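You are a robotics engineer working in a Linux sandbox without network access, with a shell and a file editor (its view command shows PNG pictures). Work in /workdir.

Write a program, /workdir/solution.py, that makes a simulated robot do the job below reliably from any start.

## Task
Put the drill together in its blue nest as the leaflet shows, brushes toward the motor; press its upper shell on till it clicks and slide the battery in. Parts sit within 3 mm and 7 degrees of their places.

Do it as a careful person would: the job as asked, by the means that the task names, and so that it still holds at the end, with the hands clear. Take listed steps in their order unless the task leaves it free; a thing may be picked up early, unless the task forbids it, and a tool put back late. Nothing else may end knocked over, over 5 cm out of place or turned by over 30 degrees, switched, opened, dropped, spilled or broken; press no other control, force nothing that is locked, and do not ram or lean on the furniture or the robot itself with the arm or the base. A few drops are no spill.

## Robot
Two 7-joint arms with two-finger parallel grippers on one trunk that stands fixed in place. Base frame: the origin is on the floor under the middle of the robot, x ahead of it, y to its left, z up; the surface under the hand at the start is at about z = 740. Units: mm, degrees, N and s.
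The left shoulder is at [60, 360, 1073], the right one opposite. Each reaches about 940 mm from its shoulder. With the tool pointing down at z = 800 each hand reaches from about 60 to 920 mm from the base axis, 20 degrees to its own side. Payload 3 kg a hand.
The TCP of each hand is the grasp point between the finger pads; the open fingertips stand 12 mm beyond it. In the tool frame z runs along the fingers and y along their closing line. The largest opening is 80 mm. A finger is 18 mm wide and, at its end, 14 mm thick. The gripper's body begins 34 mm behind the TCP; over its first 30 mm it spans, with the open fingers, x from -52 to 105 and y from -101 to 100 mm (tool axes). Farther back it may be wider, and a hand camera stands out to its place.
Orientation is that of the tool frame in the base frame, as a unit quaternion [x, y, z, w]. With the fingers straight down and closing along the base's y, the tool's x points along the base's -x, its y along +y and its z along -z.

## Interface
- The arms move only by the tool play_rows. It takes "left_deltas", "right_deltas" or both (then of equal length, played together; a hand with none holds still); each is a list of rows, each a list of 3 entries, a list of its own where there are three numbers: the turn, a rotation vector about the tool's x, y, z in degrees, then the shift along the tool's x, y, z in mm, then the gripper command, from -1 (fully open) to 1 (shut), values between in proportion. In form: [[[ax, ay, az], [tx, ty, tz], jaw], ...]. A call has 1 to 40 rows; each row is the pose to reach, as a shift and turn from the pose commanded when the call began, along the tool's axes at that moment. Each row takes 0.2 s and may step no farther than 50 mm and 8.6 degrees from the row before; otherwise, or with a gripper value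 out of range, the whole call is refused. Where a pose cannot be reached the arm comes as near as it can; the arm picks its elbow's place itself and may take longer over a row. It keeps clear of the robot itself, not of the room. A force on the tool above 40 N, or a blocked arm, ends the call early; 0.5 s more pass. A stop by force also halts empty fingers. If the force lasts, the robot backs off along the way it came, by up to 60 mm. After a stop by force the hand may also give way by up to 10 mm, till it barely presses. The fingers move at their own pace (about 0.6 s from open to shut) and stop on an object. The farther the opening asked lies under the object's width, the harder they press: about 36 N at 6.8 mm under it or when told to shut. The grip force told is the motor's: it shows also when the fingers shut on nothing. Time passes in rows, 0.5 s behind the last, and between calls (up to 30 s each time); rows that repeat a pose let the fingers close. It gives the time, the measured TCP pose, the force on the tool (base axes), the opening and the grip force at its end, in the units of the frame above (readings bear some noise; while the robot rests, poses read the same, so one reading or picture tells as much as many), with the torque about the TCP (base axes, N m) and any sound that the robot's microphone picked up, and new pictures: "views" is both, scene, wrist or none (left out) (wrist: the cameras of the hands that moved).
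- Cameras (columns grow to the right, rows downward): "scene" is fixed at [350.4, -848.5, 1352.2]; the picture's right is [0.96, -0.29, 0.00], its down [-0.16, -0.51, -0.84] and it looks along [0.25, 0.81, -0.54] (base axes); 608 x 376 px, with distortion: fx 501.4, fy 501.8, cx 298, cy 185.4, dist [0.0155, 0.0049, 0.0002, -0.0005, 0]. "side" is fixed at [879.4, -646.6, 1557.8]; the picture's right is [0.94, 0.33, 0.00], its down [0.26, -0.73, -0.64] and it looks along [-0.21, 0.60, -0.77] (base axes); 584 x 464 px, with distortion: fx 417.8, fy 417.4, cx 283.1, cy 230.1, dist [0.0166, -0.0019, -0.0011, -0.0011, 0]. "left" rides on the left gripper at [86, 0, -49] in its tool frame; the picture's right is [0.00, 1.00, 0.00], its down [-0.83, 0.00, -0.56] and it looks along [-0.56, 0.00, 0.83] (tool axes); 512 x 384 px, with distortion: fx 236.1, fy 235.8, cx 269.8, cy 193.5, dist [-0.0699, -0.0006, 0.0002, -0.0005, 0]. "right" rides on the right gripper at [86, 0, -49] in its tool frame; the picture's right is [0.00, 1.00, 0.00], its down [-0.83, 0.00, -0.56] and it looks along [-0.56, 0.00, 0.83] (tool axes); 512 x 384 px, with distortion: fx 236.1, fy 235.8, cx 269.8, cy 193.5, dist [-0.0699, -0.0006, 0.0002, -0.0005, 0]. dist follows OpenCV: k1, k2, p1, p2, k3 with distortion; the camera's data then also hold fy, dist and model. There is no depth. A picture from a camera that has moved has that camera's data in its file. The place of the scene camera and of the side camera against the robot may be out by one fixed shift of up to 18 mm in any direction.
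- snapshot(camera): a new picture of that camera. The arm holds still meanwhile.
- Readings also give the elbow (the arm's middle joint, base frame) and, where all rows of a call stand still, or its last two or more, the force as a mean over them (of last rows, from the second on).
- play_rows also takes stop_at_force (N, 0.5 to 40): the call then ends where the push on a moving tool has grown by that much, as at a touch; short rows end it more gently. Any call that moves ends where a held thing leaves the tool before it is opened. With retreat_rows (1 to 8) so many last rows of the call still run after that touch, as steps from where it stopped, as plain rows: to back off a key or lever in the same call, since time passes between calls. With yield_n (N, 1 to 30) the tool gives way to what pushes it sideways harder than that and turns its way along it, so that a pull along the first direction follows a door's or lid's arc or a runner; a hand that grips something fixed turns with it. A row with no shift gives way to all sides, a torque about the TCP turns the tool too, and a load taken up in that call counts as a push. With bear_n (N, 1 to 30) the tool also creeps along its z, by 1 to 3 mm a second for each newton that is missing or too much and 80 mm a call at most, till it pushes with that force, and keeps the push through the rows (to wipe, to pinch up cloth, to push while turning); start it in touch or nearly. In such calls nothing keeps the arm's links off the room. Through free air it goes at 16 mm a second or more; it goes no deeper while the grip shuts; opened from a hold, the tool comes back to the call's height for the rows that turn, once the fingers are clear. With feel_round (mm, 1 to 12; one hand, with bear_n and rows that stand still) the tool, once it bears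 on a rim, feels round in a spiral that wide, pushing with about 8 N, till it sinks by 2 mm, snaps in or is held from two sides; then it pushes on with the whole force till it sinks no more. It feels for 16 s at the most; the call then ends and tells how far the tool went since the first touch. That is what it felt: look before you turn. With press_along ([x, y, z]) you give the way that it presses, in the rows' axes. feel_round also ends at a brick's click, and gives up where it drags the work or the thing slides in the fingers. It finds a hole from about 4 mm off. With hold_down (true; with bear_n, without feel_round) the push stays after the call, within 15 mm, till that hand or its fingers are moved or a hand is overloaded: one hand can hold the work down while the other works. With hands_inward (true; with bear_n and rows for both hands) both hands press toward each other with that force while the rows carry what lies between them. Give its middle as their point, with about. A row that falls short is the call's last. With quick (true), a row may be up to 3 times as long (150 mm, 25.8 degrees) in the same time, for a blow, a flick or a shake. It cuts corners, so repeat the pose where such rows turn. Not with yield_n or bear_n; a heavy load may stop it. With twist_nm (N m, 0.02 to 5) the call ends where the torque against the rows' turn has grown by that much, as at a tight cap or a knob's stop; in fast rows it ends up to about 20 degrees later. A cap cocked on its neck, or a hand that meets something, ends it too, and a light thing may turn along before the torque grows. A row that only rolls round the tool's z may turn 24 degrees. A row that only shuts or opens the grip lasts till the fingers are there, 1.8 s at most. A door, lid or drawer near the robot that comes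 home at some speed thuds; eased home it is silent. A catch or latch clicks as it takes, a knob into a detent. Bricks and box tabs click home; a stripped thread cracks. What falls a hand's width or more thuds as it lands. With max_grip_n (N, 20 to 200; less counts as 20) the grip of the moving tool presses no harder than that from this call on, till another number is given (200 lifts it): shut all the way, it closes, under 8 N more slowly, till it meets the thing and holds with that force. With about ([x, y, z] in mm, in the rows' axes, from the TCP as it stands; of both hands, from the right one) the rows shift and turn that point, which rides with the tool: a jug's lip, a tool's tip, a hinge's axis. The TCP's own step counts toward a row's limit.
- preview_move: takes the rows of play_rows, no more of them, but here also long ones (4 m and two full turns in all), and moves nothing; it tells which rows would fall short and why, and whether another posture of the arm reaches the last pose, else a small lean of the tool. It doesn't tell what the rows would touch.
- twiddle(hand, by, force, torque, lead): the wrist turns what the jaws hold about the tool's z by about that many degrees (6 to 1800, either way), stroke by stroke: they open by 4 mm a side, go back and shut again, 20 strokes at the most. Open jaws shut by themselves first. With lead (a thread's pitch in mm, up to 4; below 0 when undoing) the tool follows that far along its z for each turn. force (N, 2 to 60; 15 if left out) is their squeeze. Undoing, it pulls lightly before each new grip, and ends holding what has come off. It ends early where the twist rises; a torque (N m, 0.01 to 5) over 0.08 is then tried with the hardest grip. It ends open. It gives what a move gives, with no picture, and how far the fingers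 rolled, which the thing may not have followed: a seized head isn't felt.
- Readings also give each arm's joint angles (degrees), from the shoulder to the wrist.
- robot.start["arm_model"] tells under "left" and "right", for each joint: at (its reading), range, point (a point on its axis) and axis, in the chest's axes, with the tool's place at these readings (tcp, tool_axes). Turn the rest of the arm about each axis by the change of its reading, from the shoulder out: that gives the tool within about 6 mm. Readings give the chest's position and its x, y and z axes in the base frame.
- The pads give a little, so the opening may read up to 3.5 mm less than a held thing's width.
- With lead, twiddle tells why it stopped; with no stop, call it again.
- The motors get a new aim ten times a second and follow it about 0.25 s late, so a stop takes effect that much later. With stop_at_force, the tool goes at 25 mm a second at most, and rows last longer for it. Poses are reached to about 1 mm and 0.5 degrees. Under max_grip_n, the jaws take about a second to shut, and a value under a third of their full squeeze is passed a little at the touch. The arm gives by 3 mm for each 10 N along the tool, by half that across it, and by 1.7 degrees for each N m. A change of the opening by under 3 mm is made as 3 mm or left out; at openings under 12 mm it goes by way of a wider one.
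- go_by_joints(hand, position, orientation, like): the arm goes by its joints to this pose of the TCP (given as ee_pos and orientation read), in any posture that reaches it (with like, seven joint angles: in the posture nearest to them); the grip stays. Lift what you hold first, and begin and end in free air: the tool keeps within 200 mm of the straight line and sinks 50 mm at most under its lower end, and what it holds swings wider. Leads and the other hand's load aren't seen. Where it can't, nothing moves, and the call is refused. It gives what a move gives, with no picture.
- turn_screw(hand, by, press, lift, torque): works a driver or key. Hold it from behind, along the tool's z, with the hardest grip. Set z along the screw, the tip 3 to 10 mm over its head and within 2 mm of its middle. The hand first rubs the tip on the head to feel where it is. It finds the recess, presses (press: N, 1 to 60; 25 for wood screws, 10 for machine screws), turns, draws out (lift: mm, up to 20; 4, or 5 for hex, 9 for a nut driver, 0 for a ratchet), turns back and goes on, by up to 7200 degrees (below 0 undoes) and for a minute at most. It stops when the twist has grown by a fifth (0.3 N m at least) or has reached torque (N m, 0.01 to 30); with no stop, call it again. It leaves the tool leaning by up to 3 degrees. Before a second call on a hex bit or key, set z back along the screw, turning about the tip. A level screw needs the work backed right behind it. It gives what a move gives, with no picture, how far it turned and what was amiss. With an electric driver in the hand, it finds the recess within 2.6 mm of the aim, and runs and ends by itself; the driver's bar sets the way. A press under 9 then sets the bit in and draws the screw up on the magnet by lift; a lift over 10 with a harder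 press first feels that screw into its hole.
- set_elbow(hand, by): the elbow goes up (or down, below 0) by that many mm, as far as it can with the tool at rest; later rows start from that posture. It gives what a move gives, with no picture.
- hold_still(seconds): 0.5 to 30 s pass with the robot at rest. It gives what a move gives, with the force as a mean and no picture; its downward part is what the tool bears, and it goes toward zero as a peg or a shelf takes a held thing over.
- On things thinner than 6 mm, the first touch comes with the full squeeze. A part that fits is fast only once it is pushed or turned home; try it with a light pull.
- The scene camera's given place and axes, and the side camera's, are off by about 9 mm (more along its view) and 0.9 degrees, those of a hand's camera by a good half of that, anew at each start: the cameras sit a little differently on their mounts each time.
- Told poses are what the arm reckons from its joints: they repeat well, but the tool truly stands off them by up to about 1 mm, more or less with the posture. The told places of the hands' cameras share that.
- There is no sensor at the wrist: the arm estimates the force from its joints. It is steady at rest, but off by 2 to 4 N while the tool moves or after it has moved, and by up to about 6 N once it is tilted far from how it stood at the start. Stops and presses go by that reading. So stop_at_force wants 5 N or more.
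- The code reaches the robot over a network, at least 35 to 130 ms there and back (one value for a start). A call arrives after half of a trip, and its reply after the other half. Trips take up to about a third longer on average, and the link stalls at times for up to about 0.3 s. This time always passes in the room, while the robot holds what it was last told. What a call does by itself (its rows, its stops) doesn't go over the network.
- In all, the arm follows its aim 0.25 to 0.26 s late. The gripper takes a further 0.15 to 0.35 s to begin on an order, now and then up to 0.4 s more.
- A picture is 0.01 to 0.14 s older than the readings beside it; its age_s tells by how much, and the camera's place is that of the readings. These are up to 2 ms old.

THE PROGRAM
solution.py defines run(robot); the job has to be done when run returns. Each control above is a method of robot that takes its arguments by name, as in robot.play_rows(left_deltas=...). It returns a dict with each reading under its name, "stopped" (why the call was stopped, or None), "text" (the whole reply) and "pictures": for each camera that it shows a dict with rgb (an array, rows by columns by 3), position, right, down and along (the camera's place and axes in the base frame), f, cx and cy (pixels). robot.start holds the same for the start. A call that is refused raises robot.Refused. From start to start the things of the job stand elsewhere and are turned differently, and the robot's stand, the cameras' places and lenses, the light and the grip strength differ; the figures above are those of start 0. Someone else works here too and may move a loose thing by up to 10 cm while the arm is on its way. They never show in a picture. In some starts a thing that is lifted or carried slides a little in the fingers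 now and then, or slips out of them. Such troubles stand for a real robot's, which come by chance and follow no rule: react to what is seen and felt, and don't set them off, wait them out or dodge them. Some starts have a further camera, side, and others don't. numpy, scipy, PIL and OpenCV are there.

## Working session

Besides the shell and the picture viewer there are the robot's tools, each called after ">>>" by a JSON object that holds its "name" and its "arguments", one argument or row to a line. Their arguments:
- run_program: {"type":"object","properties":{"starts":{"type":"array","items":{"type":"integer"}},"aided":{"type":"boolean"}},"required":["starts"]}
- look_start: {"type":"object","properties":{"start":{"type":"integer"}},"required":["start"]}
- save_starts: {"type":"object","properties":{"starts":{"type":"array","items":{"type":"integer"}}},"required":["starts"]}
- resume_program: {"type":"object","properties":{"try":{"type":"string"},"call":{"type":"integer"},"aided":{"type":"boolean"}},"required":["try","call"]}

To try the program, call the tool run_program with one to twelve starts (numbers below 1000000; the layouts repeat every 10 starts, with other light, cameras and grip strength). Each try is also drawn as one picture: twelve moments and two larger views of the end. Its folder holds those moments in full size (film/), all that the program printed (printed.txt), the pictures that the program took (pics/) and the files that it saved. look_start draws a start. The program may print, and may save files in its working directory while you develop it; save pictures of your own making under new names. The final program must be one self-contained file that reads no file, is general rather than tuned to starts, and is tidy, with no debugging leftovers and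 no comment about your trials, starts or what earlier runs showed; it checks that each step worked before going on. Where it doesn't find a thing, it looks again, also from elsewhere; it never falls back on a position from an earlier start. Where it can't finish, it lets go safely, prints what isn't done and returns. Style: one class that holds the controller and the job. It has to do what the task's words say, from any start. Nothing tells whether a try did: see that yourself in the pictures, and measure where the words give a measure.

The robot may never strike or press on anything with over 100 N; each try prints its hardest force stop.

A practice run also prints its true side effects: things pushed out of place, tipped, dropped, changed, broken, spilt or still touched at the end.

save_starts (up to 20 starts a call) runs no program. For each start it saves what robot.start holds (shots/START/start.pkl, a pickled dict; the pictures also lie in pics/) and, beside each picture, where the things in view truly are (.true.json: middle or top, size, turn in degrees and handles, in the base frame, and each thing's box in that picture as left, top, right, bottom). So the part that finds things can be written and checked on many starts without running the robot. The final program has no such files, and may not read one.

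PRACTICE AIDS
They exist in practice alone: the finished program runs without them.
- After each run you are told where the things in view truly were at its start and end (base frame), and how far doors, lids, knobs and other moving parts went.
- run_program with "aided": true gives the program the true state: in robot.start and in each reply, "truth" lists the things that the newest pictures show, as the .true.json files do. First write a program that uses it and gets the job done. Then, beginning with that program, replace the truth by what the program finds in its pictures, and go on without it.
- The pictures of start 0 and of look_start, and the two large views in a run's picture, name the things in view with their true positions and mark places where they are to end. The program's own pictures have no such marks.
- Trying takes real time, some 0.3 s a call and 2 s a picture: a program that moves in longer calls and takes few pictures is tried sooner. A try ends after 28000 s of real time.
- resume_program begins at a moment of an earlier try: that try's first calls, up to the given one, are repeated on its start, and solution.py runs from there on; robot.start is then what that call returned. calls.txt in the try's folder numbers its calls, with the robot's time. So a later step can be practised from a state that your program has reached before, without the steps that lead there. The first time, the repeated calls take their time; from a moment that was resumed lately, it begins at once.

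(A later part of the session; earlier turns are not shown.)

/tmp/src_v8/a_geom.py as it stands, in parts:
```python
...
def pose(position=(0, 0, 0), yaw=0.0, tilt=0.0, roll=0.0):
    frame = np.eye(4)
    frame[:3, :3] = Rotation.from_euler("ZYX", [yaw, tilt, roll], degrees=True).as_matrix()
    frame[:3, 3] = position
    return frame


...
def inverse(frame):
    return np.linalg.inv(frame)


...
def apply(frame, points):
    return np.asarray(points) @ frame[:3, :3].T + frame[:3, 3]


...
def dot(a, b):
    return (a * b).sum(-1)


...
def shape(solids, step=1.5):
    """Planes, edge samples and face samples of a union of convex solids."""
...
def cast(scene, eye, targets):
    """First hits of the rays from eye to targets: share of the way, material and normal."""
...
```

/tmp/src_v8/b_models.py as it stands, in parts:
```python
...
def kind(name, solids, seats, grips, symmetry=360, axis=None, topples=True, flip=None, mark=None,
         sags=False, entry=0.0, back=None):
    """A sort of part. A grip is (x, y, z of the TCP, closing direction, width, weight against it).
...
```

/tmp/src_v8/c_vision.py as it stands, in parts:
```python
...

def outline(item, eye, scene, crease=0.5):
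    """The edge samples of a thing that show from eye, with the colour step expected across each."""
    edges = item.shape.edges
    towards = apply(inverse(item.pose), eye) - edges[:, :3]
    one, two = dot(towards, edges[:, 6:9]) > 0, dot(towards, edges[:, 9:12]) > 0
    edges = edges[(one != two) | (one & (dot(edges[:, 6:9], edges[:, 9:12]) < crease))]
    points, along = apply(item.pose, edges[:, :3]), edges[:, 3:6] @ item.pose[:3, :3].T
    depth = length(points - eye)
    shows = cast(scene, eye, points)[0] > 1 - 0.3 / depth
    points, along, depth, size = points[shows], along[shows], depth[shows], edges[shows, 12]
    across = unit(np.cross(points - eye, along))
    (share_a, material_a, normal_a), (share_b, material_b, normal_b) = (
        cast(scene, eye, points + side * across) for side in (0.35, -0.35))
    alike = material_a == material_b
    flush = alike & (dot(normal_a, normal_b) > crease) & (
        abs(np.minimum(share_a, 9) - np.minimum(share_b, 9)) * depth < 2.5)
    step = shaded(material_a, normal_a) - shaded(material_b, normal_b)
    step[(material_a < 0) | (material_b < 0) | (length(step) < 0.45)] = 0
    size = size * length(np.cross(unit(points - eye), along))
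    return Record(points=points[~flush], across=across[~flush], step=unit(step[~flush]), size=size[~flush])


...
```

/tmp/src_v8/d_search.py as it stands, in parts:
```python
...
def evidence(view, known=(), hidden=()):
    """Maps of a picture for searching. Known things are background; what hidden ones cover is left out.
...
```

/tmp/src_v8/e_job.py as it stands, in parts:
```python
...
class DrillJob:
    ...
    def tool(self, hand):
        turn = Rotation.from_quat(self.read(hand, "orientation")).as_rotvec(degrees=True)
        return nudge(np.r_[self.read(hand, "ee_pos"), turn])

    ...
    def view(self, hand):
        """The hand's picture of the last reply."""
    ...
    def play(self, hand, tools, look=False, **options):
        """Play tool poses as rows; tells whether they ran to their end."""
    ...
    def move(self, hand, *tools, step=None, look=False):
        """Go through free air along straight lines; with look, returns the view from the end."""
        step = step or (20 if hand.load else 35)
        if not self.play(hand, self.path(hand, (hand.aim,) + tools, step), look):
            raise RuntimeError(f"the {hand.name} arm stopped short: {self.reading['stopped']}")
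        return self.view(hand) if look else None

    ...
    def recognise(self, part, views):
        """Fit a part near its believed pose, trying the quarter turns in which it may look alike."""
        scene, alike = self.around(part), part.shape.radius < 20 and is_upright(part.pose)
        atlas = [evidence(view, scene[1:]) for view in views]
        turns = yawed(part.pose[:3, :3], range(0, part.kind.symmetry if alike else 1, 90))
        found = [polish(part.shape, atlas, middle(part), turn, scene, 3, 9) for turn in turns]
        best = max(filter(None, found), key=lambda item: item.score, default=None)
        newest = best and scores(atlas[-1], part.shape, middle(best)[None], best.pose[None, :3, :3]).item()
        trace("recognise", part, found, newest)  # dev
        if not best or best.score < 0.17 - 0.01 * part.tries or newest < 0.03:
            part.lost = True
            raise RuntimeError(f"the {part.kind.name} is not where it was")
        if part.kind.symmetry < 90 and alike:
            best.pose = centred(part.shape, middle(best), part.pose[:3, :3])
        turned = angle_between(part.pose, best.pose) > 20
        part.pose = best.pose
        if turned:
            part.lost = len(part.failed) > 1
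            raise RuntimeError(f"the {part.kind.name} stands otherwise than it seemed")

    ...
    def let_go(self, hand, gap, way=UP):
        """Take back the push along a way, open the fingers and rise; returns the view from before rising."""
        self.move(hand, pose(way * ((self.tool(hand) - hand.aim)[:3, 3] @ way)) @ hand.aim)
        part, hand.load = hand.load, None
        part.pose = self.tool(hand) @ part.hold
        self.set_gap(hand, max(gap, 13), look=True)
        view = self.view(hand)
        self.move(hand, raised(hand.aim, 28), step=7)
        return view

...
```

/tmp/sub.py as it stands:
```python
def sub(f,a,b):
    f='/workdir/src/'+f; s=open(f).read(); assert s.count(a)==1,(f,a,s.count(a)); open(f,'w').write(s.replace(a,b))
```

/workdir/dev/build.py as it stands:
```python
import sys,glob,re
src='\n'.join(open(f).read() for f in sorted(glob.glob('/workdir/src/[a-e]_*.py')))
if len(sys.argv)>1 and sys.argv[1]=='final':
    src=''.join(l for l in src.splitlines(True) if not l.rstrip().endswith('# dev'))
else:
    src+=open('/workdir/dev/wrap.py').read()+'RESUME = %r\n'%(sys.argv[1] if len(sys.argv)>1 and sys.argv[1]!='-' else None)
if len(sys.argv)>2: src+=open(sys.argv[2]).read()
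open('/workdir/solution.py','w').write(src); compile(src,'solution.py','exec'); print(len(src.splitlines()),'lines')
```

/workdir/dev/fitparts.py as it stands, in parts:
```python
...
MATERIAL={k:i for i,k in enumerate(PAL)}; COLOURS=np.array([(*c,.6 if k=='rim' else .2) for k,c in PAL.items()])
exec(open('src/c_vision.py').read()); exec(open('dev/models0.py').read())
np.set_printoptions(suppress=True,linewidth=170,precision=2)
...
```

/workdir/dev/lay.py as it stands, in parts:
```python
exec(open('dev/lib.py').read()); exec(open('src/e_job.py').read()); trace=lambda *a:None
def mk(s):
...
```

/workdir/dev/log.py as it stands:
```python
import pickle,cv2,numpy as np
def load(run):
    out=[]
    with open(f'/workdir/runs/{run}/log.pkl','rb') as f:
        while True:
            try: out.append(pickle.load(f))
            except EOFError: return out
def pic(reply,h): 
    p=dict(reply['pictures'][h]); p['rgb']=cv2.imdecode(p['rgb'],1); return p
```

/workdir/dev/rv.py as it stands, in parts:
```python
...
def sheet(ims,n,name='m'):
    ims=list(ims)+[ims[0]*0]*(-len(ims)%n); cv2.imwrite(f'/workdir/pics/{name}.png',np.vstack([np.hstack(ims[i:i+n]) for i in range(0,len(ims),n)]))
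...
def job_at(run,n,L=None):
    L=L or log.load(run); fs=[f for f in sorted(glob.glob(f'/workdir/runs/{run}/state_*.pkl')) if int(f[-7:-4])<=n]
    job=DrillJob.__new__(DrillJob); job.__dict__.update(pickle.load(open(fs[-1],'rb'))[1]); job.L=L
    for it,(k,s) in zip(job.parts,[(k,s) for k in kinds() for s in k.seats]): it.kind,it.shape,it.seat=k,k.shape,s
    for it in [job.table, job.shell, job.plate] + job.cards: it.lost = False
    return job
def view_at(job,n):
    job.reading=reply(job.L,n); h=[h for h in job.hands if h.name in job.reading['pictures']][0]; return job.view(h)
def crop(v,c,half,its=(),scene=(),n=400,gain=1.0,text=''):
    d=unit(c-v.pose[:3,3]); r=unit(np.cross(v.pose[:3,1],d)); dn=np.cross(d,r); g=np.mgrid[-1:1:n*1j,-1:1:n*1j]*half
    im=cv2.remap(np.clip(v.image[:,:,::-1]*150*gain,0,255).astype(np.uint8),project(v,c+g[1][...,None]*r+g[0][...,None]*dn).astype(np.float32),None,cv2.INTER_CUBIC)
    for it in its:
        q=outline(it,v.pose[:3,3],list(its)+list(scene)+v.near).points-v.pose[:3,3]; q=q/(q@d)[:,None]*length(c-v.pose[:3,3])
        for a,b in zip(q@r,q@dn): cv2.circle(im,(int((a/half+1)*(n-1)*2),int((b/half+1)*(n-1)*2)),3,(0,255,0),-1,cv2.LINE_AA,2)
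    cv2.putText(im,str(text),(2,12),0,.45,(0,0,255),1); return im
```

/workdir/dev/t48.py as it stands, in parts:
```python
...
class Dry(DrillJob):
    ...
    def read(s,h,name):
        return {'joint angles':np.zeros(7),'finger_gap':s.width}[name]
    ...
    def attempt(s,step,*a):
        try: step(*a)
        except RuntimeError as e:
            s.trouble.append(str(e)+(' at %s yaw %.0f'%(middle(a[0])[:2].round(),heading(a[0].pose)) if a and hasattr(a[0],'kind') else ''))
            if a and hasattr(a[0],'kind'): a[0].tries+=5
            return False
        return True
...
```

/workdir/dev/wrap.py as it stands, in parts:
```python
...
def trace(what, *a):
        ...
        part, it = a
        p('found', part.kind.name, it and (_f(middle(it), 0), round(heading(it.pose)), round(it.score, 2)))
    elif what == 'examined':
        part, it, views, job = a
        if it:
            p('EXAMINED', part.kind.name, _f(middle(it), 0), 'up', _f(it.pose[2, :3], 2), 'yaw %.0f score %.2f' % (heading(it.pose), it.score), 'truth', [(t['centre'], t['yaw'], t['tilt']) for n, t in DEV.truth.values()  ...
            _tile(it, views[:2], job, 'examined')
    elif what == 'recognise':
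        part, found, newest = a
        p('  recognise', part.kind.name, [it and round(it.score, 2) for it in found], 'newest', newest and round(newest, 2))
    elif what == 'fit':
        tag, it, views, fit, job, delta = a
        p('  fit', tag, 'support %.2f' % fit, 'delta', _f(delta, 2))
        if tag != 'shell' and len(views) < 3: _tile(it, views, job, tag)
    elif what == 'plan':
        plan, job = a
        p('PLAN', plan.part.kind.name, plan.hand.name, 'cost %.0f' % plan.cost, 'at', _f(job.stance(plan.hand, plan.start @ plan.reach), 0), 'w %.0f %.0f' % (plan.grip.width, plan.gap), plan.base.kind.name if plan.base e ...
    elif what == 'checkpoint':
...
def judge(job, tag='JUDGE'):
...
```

View /workdir/pics/m.png

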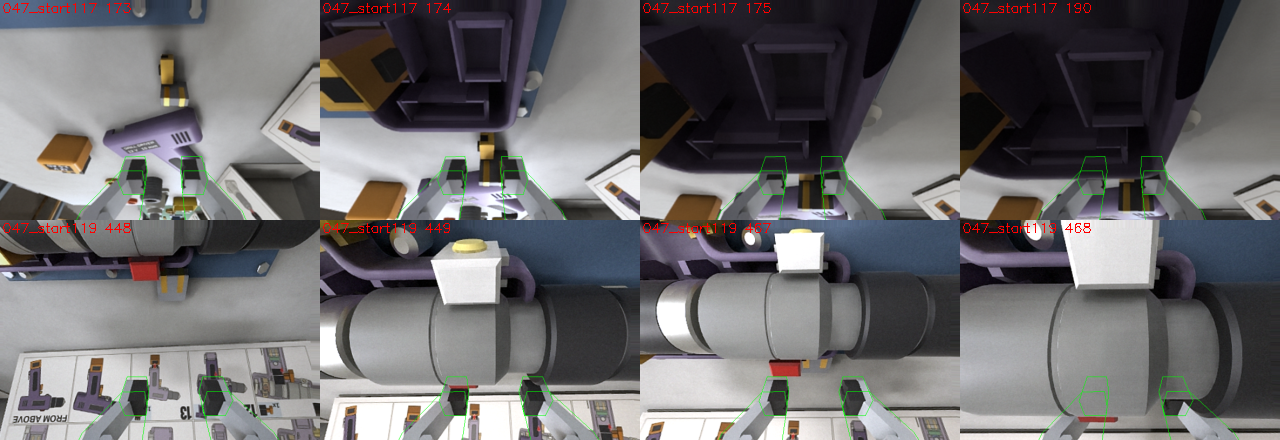

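```bash
cd /workdir; export OMP_NUM_THREADS=1 OPENBLAS_NUM_THREADS=1; sed -n '/#55 INJECT/,$p' runs/047_start113/trace.txt | head -42 | cut -c1-200; cat > dev/t50.py <<'E'
exec(open('/workdir/dev/rv.py').read()); trace=lambda *a:None
ims=[]; run='047_start113'; L=log.load(run)
ns=[e[0] for e in L if e[0]>55 and e[3]['pictures'] and e[1]=='play_rows'][:12]
for n in ns:
    job=job_at(run,n,L); v=view_at(job,n); ims.append(crop(v,np.array([702,-101,758.]),40,n=213,gain=2,text=n))
sheet(ims,6)
E
python3 dev/t50.py
```

```text
#55 INJECT brush holder row 22 [41 -14 79]
#57   . r [683.0 -121.7 833.6] miss [-0.3 -3.1 -1.2 0.3 0.1 -0.2] F [0.1 0.9 1.5] gap 0.0 30.8  
Setback: the brush holder slipped out of the fingers.
#58   . r [683.0 -121.7 833.6] miss [0.0 0.0 0.0 -0.0 -0.0 0.0] F [0.0 0.8 1.5] gap 0.0 30.6  
#59   . r [654.8 -121.5 836.0] miss [-0.5 -0.2 -1.0 0.0 -0.0 0.2] F [1.3 0.2 0.5] gap 79.9 0.0  
#60   . r [684.9 -181.5 835.2] miss [0.2 -0.6 -0.2 0.1 -0.1 0.2] F [0.4 -0.5 0.5] gap 79.9 0.1  
#61   . r [654.5 -121.8 835.1] miss [0.1 0.3 -0.1 0.2 -0.2 0.1] F [1.0 -0.1 1.1] gap 79.9 0.1  
#61 found brush holder ('[694 -102 761]', 149, 0.57)
#61 EXAMINED brush holder [694 -102 761] up [-0.54 0.80 0.25] yaw -31 score 0.57 truth [([652.0, 131.0, 752.0], 172.0, 0)] cpu 99
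#62 PLAN brush holder right cost 21 at [695 -99 777 180 11 4] w 24 40 battery to [476 47 804 211 -44 -0] cpu 130 t 177
#63   . r [654.5 -121.8 835.1] miss [0.1 0.3 -0.1 0.2 -0.2 0.1] F [0.9 0.1 1.1] gap 79.9 0.1  
#64   . r [480.1 37.5 870.4] miss [-0.4 -0.2 -0.4 0.0 -0.0 0.1] F [2.0 0.7 0.1] gap 79.9 0.1  
#65   . r [480.1 37.6 870.8] miss [0.5 0.0 -0.8 0.0 -0.1 0.2] F [-0.3 0.6 0.4] gap 79.9 0.0  
#65   recognise battery [0.71] newest 0.63
#66   . r [635.2 -99.2 832.7] miss [0.6 0.3 -0.5 -0.1 -0.3 -0.1] F [-1.1 2.3 1.3] gap 39.9 0.0  
#66   recognise brush holder [0.71] newest 0.71
#67   . r [694.0 -99.7 792.1] miss [0.0 0.6 -0.4 0.1 -0.2 0.1] F [0.7 0.8 0.8] gap 39.9 0.1  
#67   recognise brush holder [0.82] newest 0.92
#68   . r [694.0 -99.0 777.5] miss [0.1 0.2 -0.8 -0.1 -0.1 -0.2] F [0.6 0.0 0.6] gap 39.9 0.0 {'stop_at_force': 7} 
#68   recognise brush holder [0.84] newest 0.92
#68   fit before grip support 0.00 delta [0.13 -0.77 0.90 -1.88 -0.85 -0.80]
#69   . r [694.2 -98.9 777.3] miss [0.3 0.0 -0.6 -0.1 -0.1 -0.2] F [-0.4 0.5 2.5] gap 0.0 30.7  
#70   . r [694.2 -99.0 777.3] miss [0.3 0.1 -0.6 -0.1 -0.1 -0.2] F [-0.8 1.2 1.2] gap 39.9 0.1  
Setback: the fingers did not close on the brush holder.
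#71   . r [694.1 -99.0 832.9] miss [0.2 0.1 -0.7 -0.1 0.0 -0.2] F [-0.4 1.0 2.4] gap 39.9 0.0  
#72   . r [693.9 -71.6 835.6] miss [0.0 -0.3 -0.6 0.1 -0.1 0.2] F [0.0 0.0 1.3] gap 79.9 0.0  
#73   . r [694.7 -102.1 836.0] miss [-0.4 -0.7 -1.0 0.1 0.0 0.1] F [1.2 0.5 0.6] gap 79.9 0.1  
#74   . r [664.5 -101.9 835.7] miss [0.4 0.4 -0.7 0.0 0.2 0.4] F [0.3 -0.2 1.4] gap 79.9 0.1  
#74 found brush holder ('[702 -100 757]', -58, 0.73)
#74 EXAMINED brush holder [702 -100 757] up [0.17 -0.98 -0.07] yaw -58 score 0.73 truth [([652.0, 131.0, 752.0], 172.0, 0), ([703.0, -101.0, 757.0], -90.0, 85)] cpu 142
#75 PLAN motor right cost 0 at [776 -135 767 15 -0 0] w 36 49  to [430 -63 767 15 0 0] cpu 198 t 249
#76   . r [814.7 -125.2 832.7] miss [-0.3 -0.6 -0.6 -0.2 0.1 0.2] F [1.0 1.2 1.0] gap 48.8 0.1  
#76   recognise motor [0.47] newest 0.47
#77   . r [776.0 -135.3 798.3] miss [-0.3 -0.7 -0.3 -0.2 0.1 0.2] F [-0.2 0.7 0.2] gap 48.8 0.1  
#77   recognise motor [0.43] newest 0.38
#78   . r [775.5 -134.9 767.7] miss [0.1 -0.2 -0.5 -0.2 0.1 0.1] F [0.2 1.8 1.1] gap 48.8 0.0 {'stop_at_force': 7} 
#78   recognise motor [0.4] newest 0.36
#78   fit before grip support 0.00 delta [-0.05 0.20 0.49 0.24 -0.23 -0.15]
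#79   . r [775.5 -134.9 767.6] miss [0.1 -0.2 -0.4 -0.2 0.1 0.1] F [0.4 1.2 1.1] gap 35.6 40.1  
#80   . r [775.8 -134.7 782.9] miss [-0.3 -0.1 -0.7 -0.2 0.1 0.1] F [1.5 0.4 -3.3] gap 35.6 40.3  
#81   . r [430.9 -62.0 777.8] miss [-0.8 0.4 -0.6 -0.2 0.1 0.2] F [-1.0 0.8 -1.1] gap 35.6 40.1  
#82   . r [430.7 -61.9 767.7] miss [-0.6 0.6 -3.5 -0.2 0.1 0.1] F [0.5 1.2 -0.5] gap 35.6 40.0 {'stop_at_force': 6} stopped in row 11 (right hand): touch
```

View /workdir/pics/m.png

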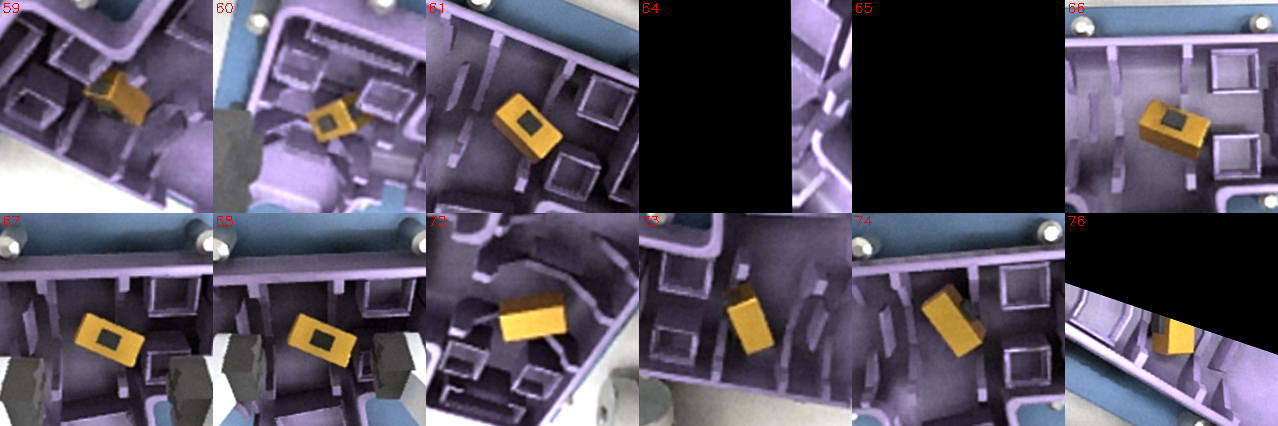

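```bash
cd /workdir; export OMP_NUM_THREADS=1 OPENBLAS_NUM_THREADS=1; cat /tmp/sub.py; cat > /tmp/e1.py <<'E'
exec(open('/tmp/sub.py').read())
sub('c_vision.py','''def outline(item, eye, scene, crease=0.5):''','''def unhidden(item, eye, scene):
    """The share of a thing's near side that the scene leaves in sight from eye."""
    faces = item.shape.faces
    near = faces[dot(apply(inverse(item.pose), eye) - faces[:, :3], faces[:, 3:6]) > 0]
    return (cast(scene, eye, apply(item.pose, near[:, :3]))[0] > 0.98).mean()


def outline(item, eye, scene, crease=0.5):''')
sub('e_job.py','''        atlas = [evidence(view, scene[1:]) for view in views]
''','''        shares = [unhidden(part, view.pose[:3, 3], scene) for view in views]
        atlas = [evidence(view, scene[1:]) for view, share in zip(views, shares) if share >= 0.7 * max(shares)]
''')
sub('e_job.py','''trace("recognise", part, found, newest)''','''trace("recognise", part, found, newest, shares)''')
sub('e_job.py','''        self.move(hand, pose(way * ((self.tool(hand) - hand.aim)[:3, 3] @ way)) @ hand.aim)
''','''        self.play(hand, [pose(way * ((self.tool(hand) - hand.aim)[:3, 3] @ way)) @ hand.aim])
''')
E
python3 /tmp/e1.py; sed -i "s/part, found, newest = a/part, found, newest, shares = a/; s/'newest', newest and round(newest, 2))/'newest', newest and round(newest, 2), 'shares', _f(shares, 2))/" dev/wrap.py; diff -r src /tmp/src_v8; ls runs/047_start117/state* runs/047_start119/state* | tr '\n' ' '
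```

```text
def sub(f,a,b):
    f='/workdir/src/'+f; s=open(f).read(); assert s.count(a)==1,(f,a,s.count(a)); open(f,'w').write(s.replace(a,b))
diff -r src/c_vision.py /tmp/src_v8/c_vision.py
63,69d62
< def unhidden(item, eye, scene):
<     """The share of a thing's near side that the scene leaves in sight from eye."""
<     faces = item.shape.faces
<     near = faces[dot(apply(inverse(item.pose), eye) - faces[:, :3], faces[:, 3:6]) > 0]
<     return (cast(scene, eye, apply(item.pose, near[:, :3]))[0] > 0.98).mean()
< 
< 
diff -r src/e_job.py /tmp/src_v8/e_job.py
467,468c467
<         shares = [unhidden(part, view.pose[:3, 3], scene) for view in views]
<         atlas = [evidence(view, scene[1:]) for view, share in zip(views, shares) if share >= 0.7 * max(shares)]
---
>         atlas = [evidence(view, scene[1:]) for view in views]
473c472
<         trace("recognise", part, found, newest, shares)  # dev
---
>         trace("recognise", part, found, newest)  # dev
726c725
<         self.play(hand, [pose(way * ((self.tool(hand) - hand.aim)[:3, 3] @ way)) @ hand.aim])
---
>         self.move(hand, pose(way * ((self.tool(hand) - hand.aim)[:3, 3] @ way)) @ hand.aim)
runs/047_start117/state_043.pkl runs/047_start117/state_136.pkl runs/047_start117/state_265.pkl runs/047_start119/state_043.pkl runs/047_start119/state_060.pkl runs/047_start119/state_083.pkl runs/047_start119/state_165.pkl runs/047_start119/state_248.pkl runs/047_start119/state_266.pkl runs/047_start119/state_285.pkl runs/047_start119/state_352.pkl runs/047_start119/state_381.pkl runs/047_start119/state_431.pkl runs/047_start119/state_542.pkl 
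```

```bash
cd /workdir; cat > dev/exp_one.py <<'E'
def experiment(job):
    job.reading = job.robot.start
    for h in job.hands: h.aim = job.tool(h)
    p = next(p for p in job.parts if not p.home); p.failed = []
    for _ in range(7):
        p.tries += 1
        job.attempt(job.advance, p)
        if p.home: break
    print('The drill', p.kind.name, p.home); judge(job)
E
python3 dev/build.py /workdir/runs/047_start117/state_265.pkl dev/exp_one.py; tail -4 runs/047_start117/calls.txt
```

```text
1973 lines
264 889.8 s play_rows
265 891.8 s play_rows
266 896.5 s play_rows
267 898.8 s go_by_joints
```

>>> {"name": "resume_program", "arguments": {
  "try": "047_start117",
  "call": 265,
  "aided": true
}}

```text
start 117: the program ran to its end; ended at 1046 s after 52 calls; force stops 0; side effects: none; picture: runs/048_start117/film.png
truly, at the start (base frame, mm): gear unit with chuck middle [765.0, 269.0, 760.0], turned -80.0 degrees; drill motor middle [799.0, 61.0, 758.0], turned -114.0 degrees; brass brush holder middle [571.0, 312.0, 752.0], turned 81.0 degrees; brass brush holder middle [416.0, 52.0, 752.0], turned 46.0 degrees; dust filter middle [482.0, 196.0, 753.0], turned 17.0 degrees; red speed slide middle [481.0, 87.0, 751.0], turned 60.0 degrees; white work light middle [434.0, 139.0, 751.0], turned 141.0 degrees; yellow reversing lever middle [527.0, 249.0, 751.0], turned 1.0 degrees; belt clip middle [696.0, 353.0, 751.0], turned -119.0 degrees; trigger switch middle [689.0, 254.0, 756.0], turned 165.0 degrees; blue capacitor middle [830.0, 252.0, 755.0], turned 41.0 degrees; green control board middle [434.0, -118.0, 756.0], turned 140.0 degrees; grey terminal block middle [721.0, -125.0, 755.0], turned -3.0 degrees; drill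 battery middle [555.0, -244.0, 764.0], turned 169.0 degrees; upper drill shell middle [712.0, -265.0, 752.0], turned 21.0 degrees; lower drill shell middle [637.0, 16.0, 758.0], turned -90.0 degrees
truly, at the end (base frame, mm): gear unit with chuck middle [765.0, 269.0, 760.0], turned -80.0 degrees; drill motor middle [799.0, 61.0, 758.0], turned -114.0 degrees; brass brush holder middle [713.0, -25.0, 770.0], turned 91.0 degrees; brass brush holder middle [685.0, -25.0, 770.0], turned -90.0 degrees; dust filter middle [482.0, 196.0, 753.0], turned 17.0 degrees; red speed slide middle [481.0, 87.0, 751.0], turned 60.0 degrees; white work light middle [434.0, 139.0, 751.0], turned 141.0 degrees; yellow reversing lever middle [527.0, 249.0, 751.0], turned 1.0 degrees; trigger switch middle [689.0, 254.0, 756.0], turned 165.0 degrees; blue capacitor middle [830.0, 252.0, 755.0], turned 41.0 degrees; green control board middle [434.0, -118.0, 756.0], turned 140.0 degrees; grey terminal block middle [721.0, -125.0, 755.0], turned -3.0 degrees; drill battery middle [555.0, -244.0, 764.0], turned 169.0 degrees; upper drill shell middle [712.0, -265.0, 752.0], turned 21.0 degrees; lower drill shell middle [637.0, 16.0, 758.0], turned -90.0 degrees; cordless drill leaflet middle [947.0, 7.0, 873.0], turned -91.0 degrees
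The drill brush holder True
cpu 36 real 282 robot 1045 calls 317
```

```bash
cd /workdir; grep -v "  \. " runs/048*/trace.txt | grep -v "fit \|note\|found" | cut -c1-190; python3 dev/build.py /workdir/runs/047_start119/state_542.pkl dev/exp_one.py
```

```text
#271 EXAMINED brush holder [714 -105 746] up [-1.00 -0.00 -0.00] yaw -7 score 0.70 truth [([714.0, -105.0, 746.0], 58.0, 90), ([685.0, -25.0, 770.0], -90.0, 0)] cpu 17
#274 PLAN brush holder left cost 21 at [714 -102 755 -90 -12 0] w 13 26 battery to [550 -229 803 -180 78 0] cpu 18 t 938
#277   recognise battery [0.73] newest 0.69 shares [1.00 1.00]
#278   recognise brush holder [0.81] newest 0.81 shares [1.00]
#279   recognise brush holder [0.68] newest 0.56 shares [1.00 0.96]
#280   recognise brush holder [0.68] newest 0.56 shares [1.00 0.96 0.26]
#295 EXAMINED brush holder [557 -226 800] up [-0.00 0.00 1.00] yaw -0 score 0.32 truth [([685.0, -25.0, 770.0], -90.0, 0)] cpu 33
#296 PLAN brush holder right cost 1 at [557 -227 814 90 -0 0] w 12 25   cpu 33 t 997
#298   recognise brush holder [0.28, 0.02, 0.1, 0.02] newest 0.28 shares [1.00]
#299   recognise brush holder [0.38, 0.05, 0.19, 0.12] newest 0.49 shares [1.00 1.00]
#300   recognise brush holder [0.4, 0.09, 0.23, 0.12] newest 0.42 shares [1.00 1.00 1.00]
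The drill brush holder True
JUDGE brush h [0.1 -0.4 -0.1] y1 t0 | brush h [0.1 0.4 -0.1] y-0 t0
1973 lines
```

>>> {"name": "resume_program", "arguments": {
  "try": "047_start119",
  "call": 542,
  "aided": true
}}

```text
start 119: the program ran to its end; ended at 1773 s after 44 calls; force stops 0; side effects: none; picture: runs/049_start119/film.png
truly, at the start (base frame, mm): gear unit with chuck middle [774.0, 172.0, 760.0], turned 85.0 degrees; drill motor middle [792.0, -5.0, 758.0], turned -92.0 degrees; brass brush holder middle [504.0, 129.0, 752.0], turned 70.0 degrees; brass brush holder middle [662.0, 237.0, 752.0], turned 33.0 degrees; dust filter middle [475.0, 175.0, 753.0], turned -52.0 degrees; red speed slide middle [759.0, 58.0, 751.0], turned -72.0 degrees; white work light middle [575.0, 170.0, 751.0], turned 147.0 degrees; yellow reversing lever middle [478.0, 254.0, 751.0], turned 107.0 degrees; belt clip middle [678.0, 142.0, 751.0], turned -143.0 degrees; trigger switch middle [419.0, 38.0, 756.0], turned -50.0 degrees; blue capacitor middle [660.0, -249.0, 755.0], turned -67.0 degrees; green control board middle [720.0, -248.0, 756.0], turned 160.0 degrees; grey terminal block middle [751.0, -23.0, 755.0], turned -80.0 degrees; drill battery middle [502.0, -312.0, 764.0], turned -35.0 degrees; upper drill shell middle [694.0, -393.0, 752.0], turned 104.0 degrees; lower drill shell middle [637.0, -84.0, 758.0], turned -90.0 degrees
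truly, at the end (base frame, mm): gear unit with chuck middle [698.0, -6.0, 770.0], turned -90.0 degrees; drill motor middle [699.0, -104.0, 770.0], turned -89.0 degrees; brass brush holder middle [714.0, -124.0, 770.0], turned 91.0 degrees; brass brush holder middle [685.0, -124.0, 770.0], turned -90.0 degrees; dust filter middle [700.0, -145.0, 770.0], turned 90.0 degrees; red speed slide middle [726.0, -42.0, 770.0], turned -90.0 degrees; white work light middle [672.0, -32.0, 770.0], turned 91.0 degrees; yellow reversing lever middle [658.0, -66.0, 769.0], turned 10.0 degrees; belt clip middle [580.0, -135.0, 770.0], turned -170.0 degrees; trigger switch middle [419.0, 38.0, 756.0], turned -50.0 degrees; blue capacitor middle [660.0, -249.0, 755.0], turned -67.0 degrees; green control board middle [720.0, -248.0, 756.0], turned 160.0 degrees; grey terminal block middle [591.0, -107.0, 769.0], turned 100.0 degrees; drill battery middle [502.0, -312.0, 764.0], turned -35.0 degrees; upper drill shell middle [694.0, -393.0, 752.0], turned 104.0 degrees; lower drill shell middle [637.0, -83.0, 758.0], turned -90.0 degrees
The drill terminal block True
cpu 38 real 518 robot 1773 calls 586
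```

```bash
cd /workdir; grep -v "  \. " runs/049*/trace.txt | grep -v "fit \|note\|found" | cut -c1-190
```

```text
#543 TILT yellow reversing lever 6 t 1631.5
#543 TILT belt clip 5 t 1631.5
#546 EXAMINED terminal block [749 -24 749] up [0.02 0.95 0.31] yaw -90 score 0.45 truth [([749.0, -24.0, 749.0], -90.0, 71)] cpu 14
#547 PLAN terminal block right cost 13 at [749 -24 764 0 -12 -1] w 26 39 upper shell to [629 -379 783 91 60 -0] cpu 17 t 1642
#550   recognise upper shell [0.84] newest 0.86 shares [1.00 1.00]
#551   recognise terminal block [0.4] newest 0.4 shares [0.94]
#552   recognise terminal block [0.4] newest 0.4 shares [0.94 0.00]
#553   recognise terminal block [0.39] newest 0.39 shares [0.94 0.00 0.00]
#566 EXAMINED terminal block [629 -398 779] up [-0.00 -0.00 1.00] yaw 180 score 0.53 truth [([629.0, -398.0, 779.0], 1.0, 0)] cpu 35
#567 PLAN terminal block right cost 6 at [629 -398 794 -0 -0 0] w 9 22   cpu 35 t 1720
#569   recognise terminal block [0.6, 0.1] newest 0.6 shares [1.00]
#570   recognise terminal block [0.58, 0.04] newest 0.56 shares [1.00 1.00]
#571   recognise terminal block [0.54, 0.07] newest 0.45 shares [1.00 1.00 1.00]
The drill terminal block True
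JUDGE gear un [-0.8 -0.8 0.0] y-0 t0 | motor [0.1 0.0 0.0] y1 t132 | brush h [0.2 0.6 -0.0] y1 t0 | brush h [0.2 0.4 -0.0] y-0 t0 | dust fi [0.3 0.9 0.0] y-0 t180 | speed s [0.2 -0.7 0.1] y-
```

```bash
cd /workdir; python3 dev/build.py final; cp solution.py /tmp/final_v9.py; rm -rf /tmp/src_v9; cp -r src /tmp/src_v9; tail -22 dev/exp_slip.py; python3 dev/build.py - dev/exp_slip.py
```

```text
1837 lines
def experiment(job):
    rng = np.random.default_rng(int(abs(job.read(job.hands[0], 'ee_pos')).sum() * 10))
    pick, play, state = DrillJob.pick, DrillJob.play, Record(armed=False, done=set())
    def my_pick(self, plan):
        pick(self, plan)
        if id(plan.part) not in state.done and plan.final:
            state.done.add(id(plan.part)); state.armed = rng.random() < 0.65
    def my_play(self, hand, tools, look=False, **options):
        if not (state.armed and hand.load): return play(self, hand, tools, look, **options)
        state.armed = False
        k = int(rng.integers(1, max(2, min(len(tools) - 1, 14))))
        rows = self.rows(hand, tools[:k + 2]); R = rows[hand.name + '_deltas']
        for r in R[k:]: r[2] = max(-1, 1 - (hand.load.width + 9) / 40)
        print('#%d INJECT' % DEV.calls, hand.load.kind.name, 'row', k, _f(tools[k][:3, 3], 0))
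        self.robot.play_rows(views='none', **rows); hand.aim = tools[:k + 2][-1]
        play(self, hand, [hand.aim] * 6)
        raise RuntimeError('the injected drop did not happen')
    DrillJob.pick, DrillJob.play = my_pick, my_play
    job.run()
1983 lines
```

>>> {"name": "run_program", "arguments": {
  "starts": [120,121,122,123,124,125],
  "aided": true
}}

```text
start 120: the program ran to its end; ended at 822 s after 288 calls; force stops 0; side effects: none; picture: runs/050_start120/film.png
truly, at the start (base frame, mm): gear unit with chuck middle [822.0, 245.0, 760.0], turned -173.0 degrees; drill motor middle [768.0, 60.0, 758.0], turned -47.0 degrees; brass brush holder middle [658.0, 156.0, 752.0], turned 26.0 degrees; brass brush holder middle [881.0, 162.0, 752.0], turned 150.0 degrees; dust filter middle [786.0, -43.0, 753.0], turned 67.0 degrees; red speed slide middle [469.0, 2.0, 751.0], turned -161.0 degrees; white work light middle [567.0, 199.0, 751.0], turned 72.0 degrees; yellow reversing lever middle [499.0, 132.0, 751.0], turned 116.0 degrees; belt clip middle [710.0, 128.0, 751.0], turned -167.0 degrees; trigger switch middle [502.0, 246.0, 756.0], turned 122.0 degrees; blue capacitor middle [615.0, 105.0, 755.0], turned -46.0 degrees; green control board middle [781.0, -106.0, 756.0], turned 65.0 degrees; grey terminal block middle [629.0, -236.0, 755.0], turned 25.0 degrees; drill battery middle [404.0, -141.0, 764.0], turned -146.0 degrees; upper drill shell middle [702.0, -358.0, 752.0], turned -6.0 degrees; lower drill shell middle [637.0, -84.0, 758.0], turned -90.0 degrees
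truly, at the end (base frame, mm): gear unit with chuck middle [822.0, 245.0, 760.0], turned -173.0 degrees; drill motor middle [768.0, 60.0, 758.0], turned -47.0 degrees; brass brush holder middle [685.0, -125.0, 770.0], turned -91.0 degrees; brass brush holder middle [714.0, -125.0, 770.0], turned 90.0 degrees; dust filter middle [440.0, 62.0, 753.0], turned 68.0 degrees; red speed slide middle [480.0, 63.0, 751.0], turned -159.0 degrees; white work light middle [567.0, 199.0, 751.0], turned 72.0 degrees; yellow reversing lever middle [499.0, 132.0, 751.0], turned 116.0 degrees; belt clip middle [710.0, 128.0, 751.0], turned -167.0 degrees; trigger switch middle [502.0, 246.0, 756.0], turned 122.0 degrees; blue capacitor middle [615.0, 105.0, 755.0], turned -46.0 degrees; green control board middle [781.0, -106.0, 756.0], turned 65.0 degrees; grey terminal block middle [629.0, -236.0, 755.0], turned 25.0 degrees; drill battery middle [404.0, -141.0, 764.0], turned -146.0 degrees; upper drill shell middle [702.0, -358.0, 752.0], turned -6.0 degrees
Setback: the fingers met something on the way to the dust filter.
Setback: the fingers met something on the way to the dust filter.
Setback: the fingers met something on the way to the dust filter.
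Setback: the fingers met something on the way to the dust filter.
Setback: the fingers met something on the way to the dust filter.
Setback: the fingers met something on the way to the dust filter.
Setback: the fingers met something on the way to the dust filter.
Not done: the dust filter is not in its place; the reversing lever is not in its place; the work light is not in its place; the speed slide is not in its place; the belt clip is not in its place; the motor is not in its place; the gear unit is not in its place; the terminal block is not in its place; the control board is not in its place; the capacitor is not in its place; the trigger switch is not in its place; the upper shell is not in its place; the battery is not in its place.
cpu 302 real 1070 robot 822 calls 288

start 121: the program ran to its end; ended at 1845 s after 643 calls; force stops 0; side effects: none; picture: runs/050_start121/film.png
truly, at the start (base frame, mm): gear unit with chuck middle [812.0, 172.0, 760.0], turned 37.0 degrees; drill motor middle [854.0, -46.0, 758.0], turned -84.0 degrees; brass brush holder middle [658.0, 97.0, 752.0], turned 88.0 degrees; brass brush holder middle [714.0, 54.0, 752.0], turned 149.0 degrees; dust filter middle [419.0, 7.0, 753.0], turned 9.0 degrees; red speed slide middle [522.0, 23.0, 751.0], turned -19.0 degrees; white work light middle [833.0, -127.0, 751.0], turned 156.0 degrees; yellow reversing lever middle [423.0, -46.0, 751.0], turned 20.0 degrees; belt clip middle [458.0, -222.0, 751.0], turned -54.0 degrees; trigger switch middle [615.0, 121.0, 756.0], turned -88.0 degrees; blue capacitor middle [724.0, 109.0, 755.0], turned 88.0 degrees; green control board middle [833.0, 87.0, 756.0], turned 57.0 degrees; grey terminal block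 middle [767.0, 79.0, 755.0], turned 39.0 degrees; drill battery middle [558.0, -303.0, 764.0], turned 57.0 degrees; upper drill shell middle [762.0, -393.0, 752.0], turned 96.0 degrees; lower drill shell middle [687.0, -134.0, 758.0], turned -90.0 degrees
truly, at the end (base frame, mm): gear unit with chuck middle [750.0, -58.0, 770.0], turned -90.0 degrees; drill motor middle [750.0, -156.0, 770.0], turned -90.0 degrees; brass brush holder middle [735.0, -176.0, 770.0], turned -91.0 degrees; brass brush holder middle [764.0, -176.0, 770.0], turned 90.0 degrees; dust filter middle [749.0, -196.0, 770.0], turned -90.0 degrees; red speed slide middle [778.0, -93.0, 770.0], turned -90.0 degrees; white work light middle [723.0, -83.0, 770.0], turned 90.0 degrees; yellow reversing lever middle [708.0, -118.0, 769.0], turned 10.0 degrees; belt clip middle [631.0, -185.0, 770.0], turned -170.0 degrees; trigger switch middle [690.0, -137.0, 770.0], turned -80.0 degrees; blue capacitor middle [669.0, -153.0, 769.0], turned 18.0 degrees; green control board middle [654.0, -155.0, 770.0], turned -80.0 degrees; grey terminal block middle [642.0, -157.0, 769.0], turned -80.0 degrees; drill battery middle [599.0, -164.0, 770.0], turned -81.0 degrees; upper drill shell middle [688.0, -134.0, 782.0], turned -91.0 degrees
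Setback: the gear unit slipped out of the fingers.
Setback: the terminal block is not where it was.
Setback: the fingers met something on the way to the terminal block.
Setback: the control board slipped out of the fingers.
Setback: the trigger switch slipped out of the fingers.
Setback: the upper shell slipped out of the fingers.
Setback: the battery slipped out of the fingers.
The drill is together.
cpu 521 real 1917 robot 1845 calls 643

start 122: the program ran to its end; ended at 1953 s after 674 calls; force stops 0; side effects: none; picture: runs/050_start122/film.png
truly, at the start (base frame, mm): gear unit with chuck middle [565.0, 191.0, 760.0], turned 149.0 degrees; drill motor middle [480.0, -23.0, 758.0], turned 17.0 degrees; brass brush holder middle [638.0, 280.0, 752.0], turned -54.0 degrees; brass brush holder middle [718.0, 105.0, 752.0], turned 50.0 degrees; dust filter middle [777.0, 169.0, 753.0], turned 45.0 degrees; red speed slide middle [806.0, -93.0, 751.0], turned -48.0 degrees; white work light middle [780.0, -1.0, 751.0], turned -107.0 degrees; yellow reversing lever middle [680.0, 212.0, 751.0], turned -156.0 degrees; belt clip middle [556.0, 100.0, 751.0], turned -138.0 degrees; trigger switch middle [446.0, 122.0, 756.0], turned 61.0 degrees; blue capacitor middle [765.0, 219.0, 755.0], turned 126.0 degrees; green control board middle [491.0, -86.0, 756.0], turned 148.0 degrees; grey terminal block middle [705.0, -197.0, 755.0], turned 171.0 degrees; drill battery middle [474.0, -305.0, 764.0], turned 10.0 degrees; upper drill shell middle [683.0, -328.0, 752.0], turned 8.0 degrees; lower drill shell middle [637.0, -84.0, 758.0], turned -90.0 degrees
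truly, at the end (base frame, mm): gear unit with chuck middle [699.0, -8.0, 770.0], turned -89.0 degrees; drill motor middle [700.0, -106.0, 770.0], turned -90.0 degrees; brass brush holder middle [686.0, -126.0, 770.0], turned -90.0 degrees; dust filter middle [700.0, -147.0, 770.0], turned 90.0 degrees; red speed slide middle [728.0, -43.0, 770.0], turned -91.0 degrees; white work light middle [672.0, -33.0, 770.0], turned 90.0 degrees; yellow reversing lever middle [658.0, -68.0, 769.0], turned 10.0 degrees; belt clip middle [581.0, -135.0, 770.0], turned -170.0 degrees; trigger switch middle [640.0, -87.0, 770.0], turned -80.0 degrees; blue capacitor middle [619.0, -103.0, 769.0], turned -109.0 degrees; green control board middle [604.0, -105.0, 770.0], turned 100.0 degrees; grey terminal block middle [592.0, -108.0, 769.0], turned -80.0 degrees; drill battery middle [550.0, -115.0, 770.0], turned -80.0 degrees; upper drill shell middle [638.0, -85.0, 782.0], turned -90.0 degrees
Setback: the belt clip slipped out of the fingers.
Setback: the gear unit slipped out of the fingers.
Setback: the terminal block slipped out of the fingers.
Setback: the control board slipped out of the fingers.
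Setback: the capacitor slipped out of the fingers.
Setback: the trigger switch slipped out of the fingers.
Setback: the battery slipped out of the fingers.
The drill is together.
cpu 552 real 1925 robot 1953 calls 674

start 123: the program ran to its end; ended at 1871 s after 471 calls; force stops 0; side effects: none; picture: runs/050_start123/film.png
truly, at the start (base frame, mm): gear unit with chuck middle [793.0, 241.0, 760.0], turned -132.0 degrees; drill motor middle [785.0, -132.0, 758.0], turned 15.0 degrees; brass brush holder middle [480.0, 196.0, 752.0], turned 159.0 degrees; brass brush holder middle [652.0, 131.0, 752.0], turned 172.0 degrees; dust filter middle [438.0, 167.0, 753.0], turned -87.0 degrees; red speed slide middle [545.0, 139.0, 751.0], turned 122.0 degrees; white work light middle [771.0, 48.0, 751.0], turned 94.0 degrees; yellow reversing lever middle [695.0, 78.0, 751.0], turned 140.0 degrees; belt clip middle [544.0, 214.0, 751.0], turned 51.0 degrees; trigger switch middle [480.0, -241.0, 756.0], turned 100.0 degrees; blue capacitor middle [589.0, 151.0, 755.0], turned 108.0 degrees; green control board middle [582.0, -313.0, 756.0], turned -62.0 degrees; grey terminal block middle [804.0, 56.0, 755.0], turned 131.0 degrees; drill battery middle [480.0, 38.0, 764.0], turned -100.0 degrees; upper drill shell middle [739.0, -327.0, 752.0], turned -8.0 degrees; lower drill shell middle [637.0, -84.0, 758.0], turned -90.0 degrees
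truly, at the end (base frame, mm): gear unit with chuck middle [698.0, -7.0, 770.0], turned -89.0 degrees; drill motor middle [699.0, -103.0, 770.0], turned -89.0 degrees; brass brush holder middle [686.0, -123.0, 770.0], turned -91.0 degrees; brass brush holder middle [714.0, -123.0, 770.0], turned 91.0 degrees; dust filter middle [700.0, -144.0, 770.0], turned -89.0 degrees; red speed slide middle [727.0, -41.0, 770.0], turned -90.0 degrees; white work light middle [671.0, -31.0, 770.0], turned 90.0 degrees; yellow reversing lever middle [657.0, -66.0, 769.0], turned 10.0 degrees; belt clip middle [581.0, -134.0, 770.0], turned -169.0 degrees; trigger switch middle [480.0, -241.0, 756.0], turned 100.0 degrees; blue capacitor middle [589.0, 151.0, 755.0], turned 108.0 degrees; green control board middle [618.0, -99.0, 767.0], turned -68.0 degrees; grey terminal block middle [592.0, -106.0, 769.0], turned 101.0 degrees; drill battery middle [480.0, 38.0, 764.0], turned -100.0 degrees; upper drill shell middle [739.0, -327.0, 752.0], turned -8.0 degrees
Setback: there is no way to take the control board.
Setback: the fingers met something on the way to the control board.
Setback: there is no way to take the control board.
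Setback: there is no way to take the control board.
Setback: there is no way to take the control board.
Setback: there is no way to take the control board.
Setback: there is no way to take the control board.
Not done: the control board is not in its place; the capacitor is not in its place; the trigger switch is not in its place; the upper shell is not in its place; the battery is not in its place.
cpu 1168 real 2508 robot 1871 calls 471

start 124: the program ran to its end; ended at 1750 s after 601 calls; force stops 0; side effects: none; picture: runs/050_start124/film.png
truly, at the start (base frame, mm): gear unit with chuck middle [778.0, 174.0, 760.0], turned -89.0 degrees; drill motor middle [765.0, 14.0, 758.0], turned 86.0 degrees; brass brush holder middle [555.0, 17.0, 752.0], turned 4.0 degrees; brass brush holder middle [440.0, 90.0, 752.0], turned 134.0 degrees; dust filter middle [626.0, 126.0, 753.0], turned 6.0 degrees; red speed slide middle [790.0, -82.0, 751.0], turned 178.0 degrees; white work light middle [576.0, 63.0, 751.0], turned -180.0 degrees; yellow reversing lever middle [624.0, 56.0, 751.0], turned -1.0 degrees; belt clip middle [685.0, 196.0, 751.0], turned 74.0 degrees; trigger switch middle [572.0, 193.0, 756.0], turned 85.0 degrees; blue capacitor middle [733.0, 115.0, 755.0], turned 112.0 degrees; green control board middle [852.0, -379.0, 756.0], turned 35.0 degrees; grey terminal block middle [487.0, -370.0, 755.0], turned -63.0 degrees; drill battery middle [469.0, -120.0, 764.0], turned 79.0 degrees; upper drill shell middle [661.0, -374.0, 752.0], turned -109.0 degrees; lower drill shell middle [637.0, -134.0, 758.0], turned -90.0 degrees
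truly, at the end (base frame, mm): gear unit with chuck middle [700.0, -60.0, 770.0], turned -90.0 degrees; drill motor middle [699.0, -156.0, 770.0], turned -90.0 degrees; brass brush holder middle [713.0, -175.0, 770.0], turned 89.0 degrees; brass brush holder middle [685.0, -176.0, 770.0], turned -90.0 degrees; dust filter middle [699.0, -197.0, 770.0], turned 90.0 degrees; red speed slide middle [727.0, -94.0, 770.0], turned -90.0 degrees; white work light middle [672.0, -84.0, 770.0], turned 90.0 degrees; yellow reversing lever middle [658.0, -118.0, 769.0], turned 10.0 degrees; belt clip middle [580.0, -185.0, 770.0], turned -170.0 degrees; trigger switch middle [640.0, -136.0, 770.0], turned -81.0 degrees; blue capacitor middle [619.0, -152.0, 769.0], turned 65.0 degrees; green control board middle [604.0, -155.0, 770.0], turned -80.0 degrees; grey terminal block middle [591.0, -157.0, 769.0], turned 100.0 degrees; drill battery middle [549.0, -164.0, 770.0], turned -81.0 degrees; upper drill shell middle [637.0, -134.0, 782.0], turned -91.0 degrees
Setback: the motor slipped out of the fingers.
Setback: the gear unit slipped out of the fingers.
Setback: the control board slipped out of the fingers.
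Setback: the capacitor slipped out of the fingers.
Setback: the trigger switch slipped out of the fingers.
Setback: the upper shell slipped out of the fingers.
Setback: the battery slipped out of the fingers.
The drill is together.
cpu 533 real 1864 robot 1750 calls 601

start 125: the simulator could not run this start; take another
```

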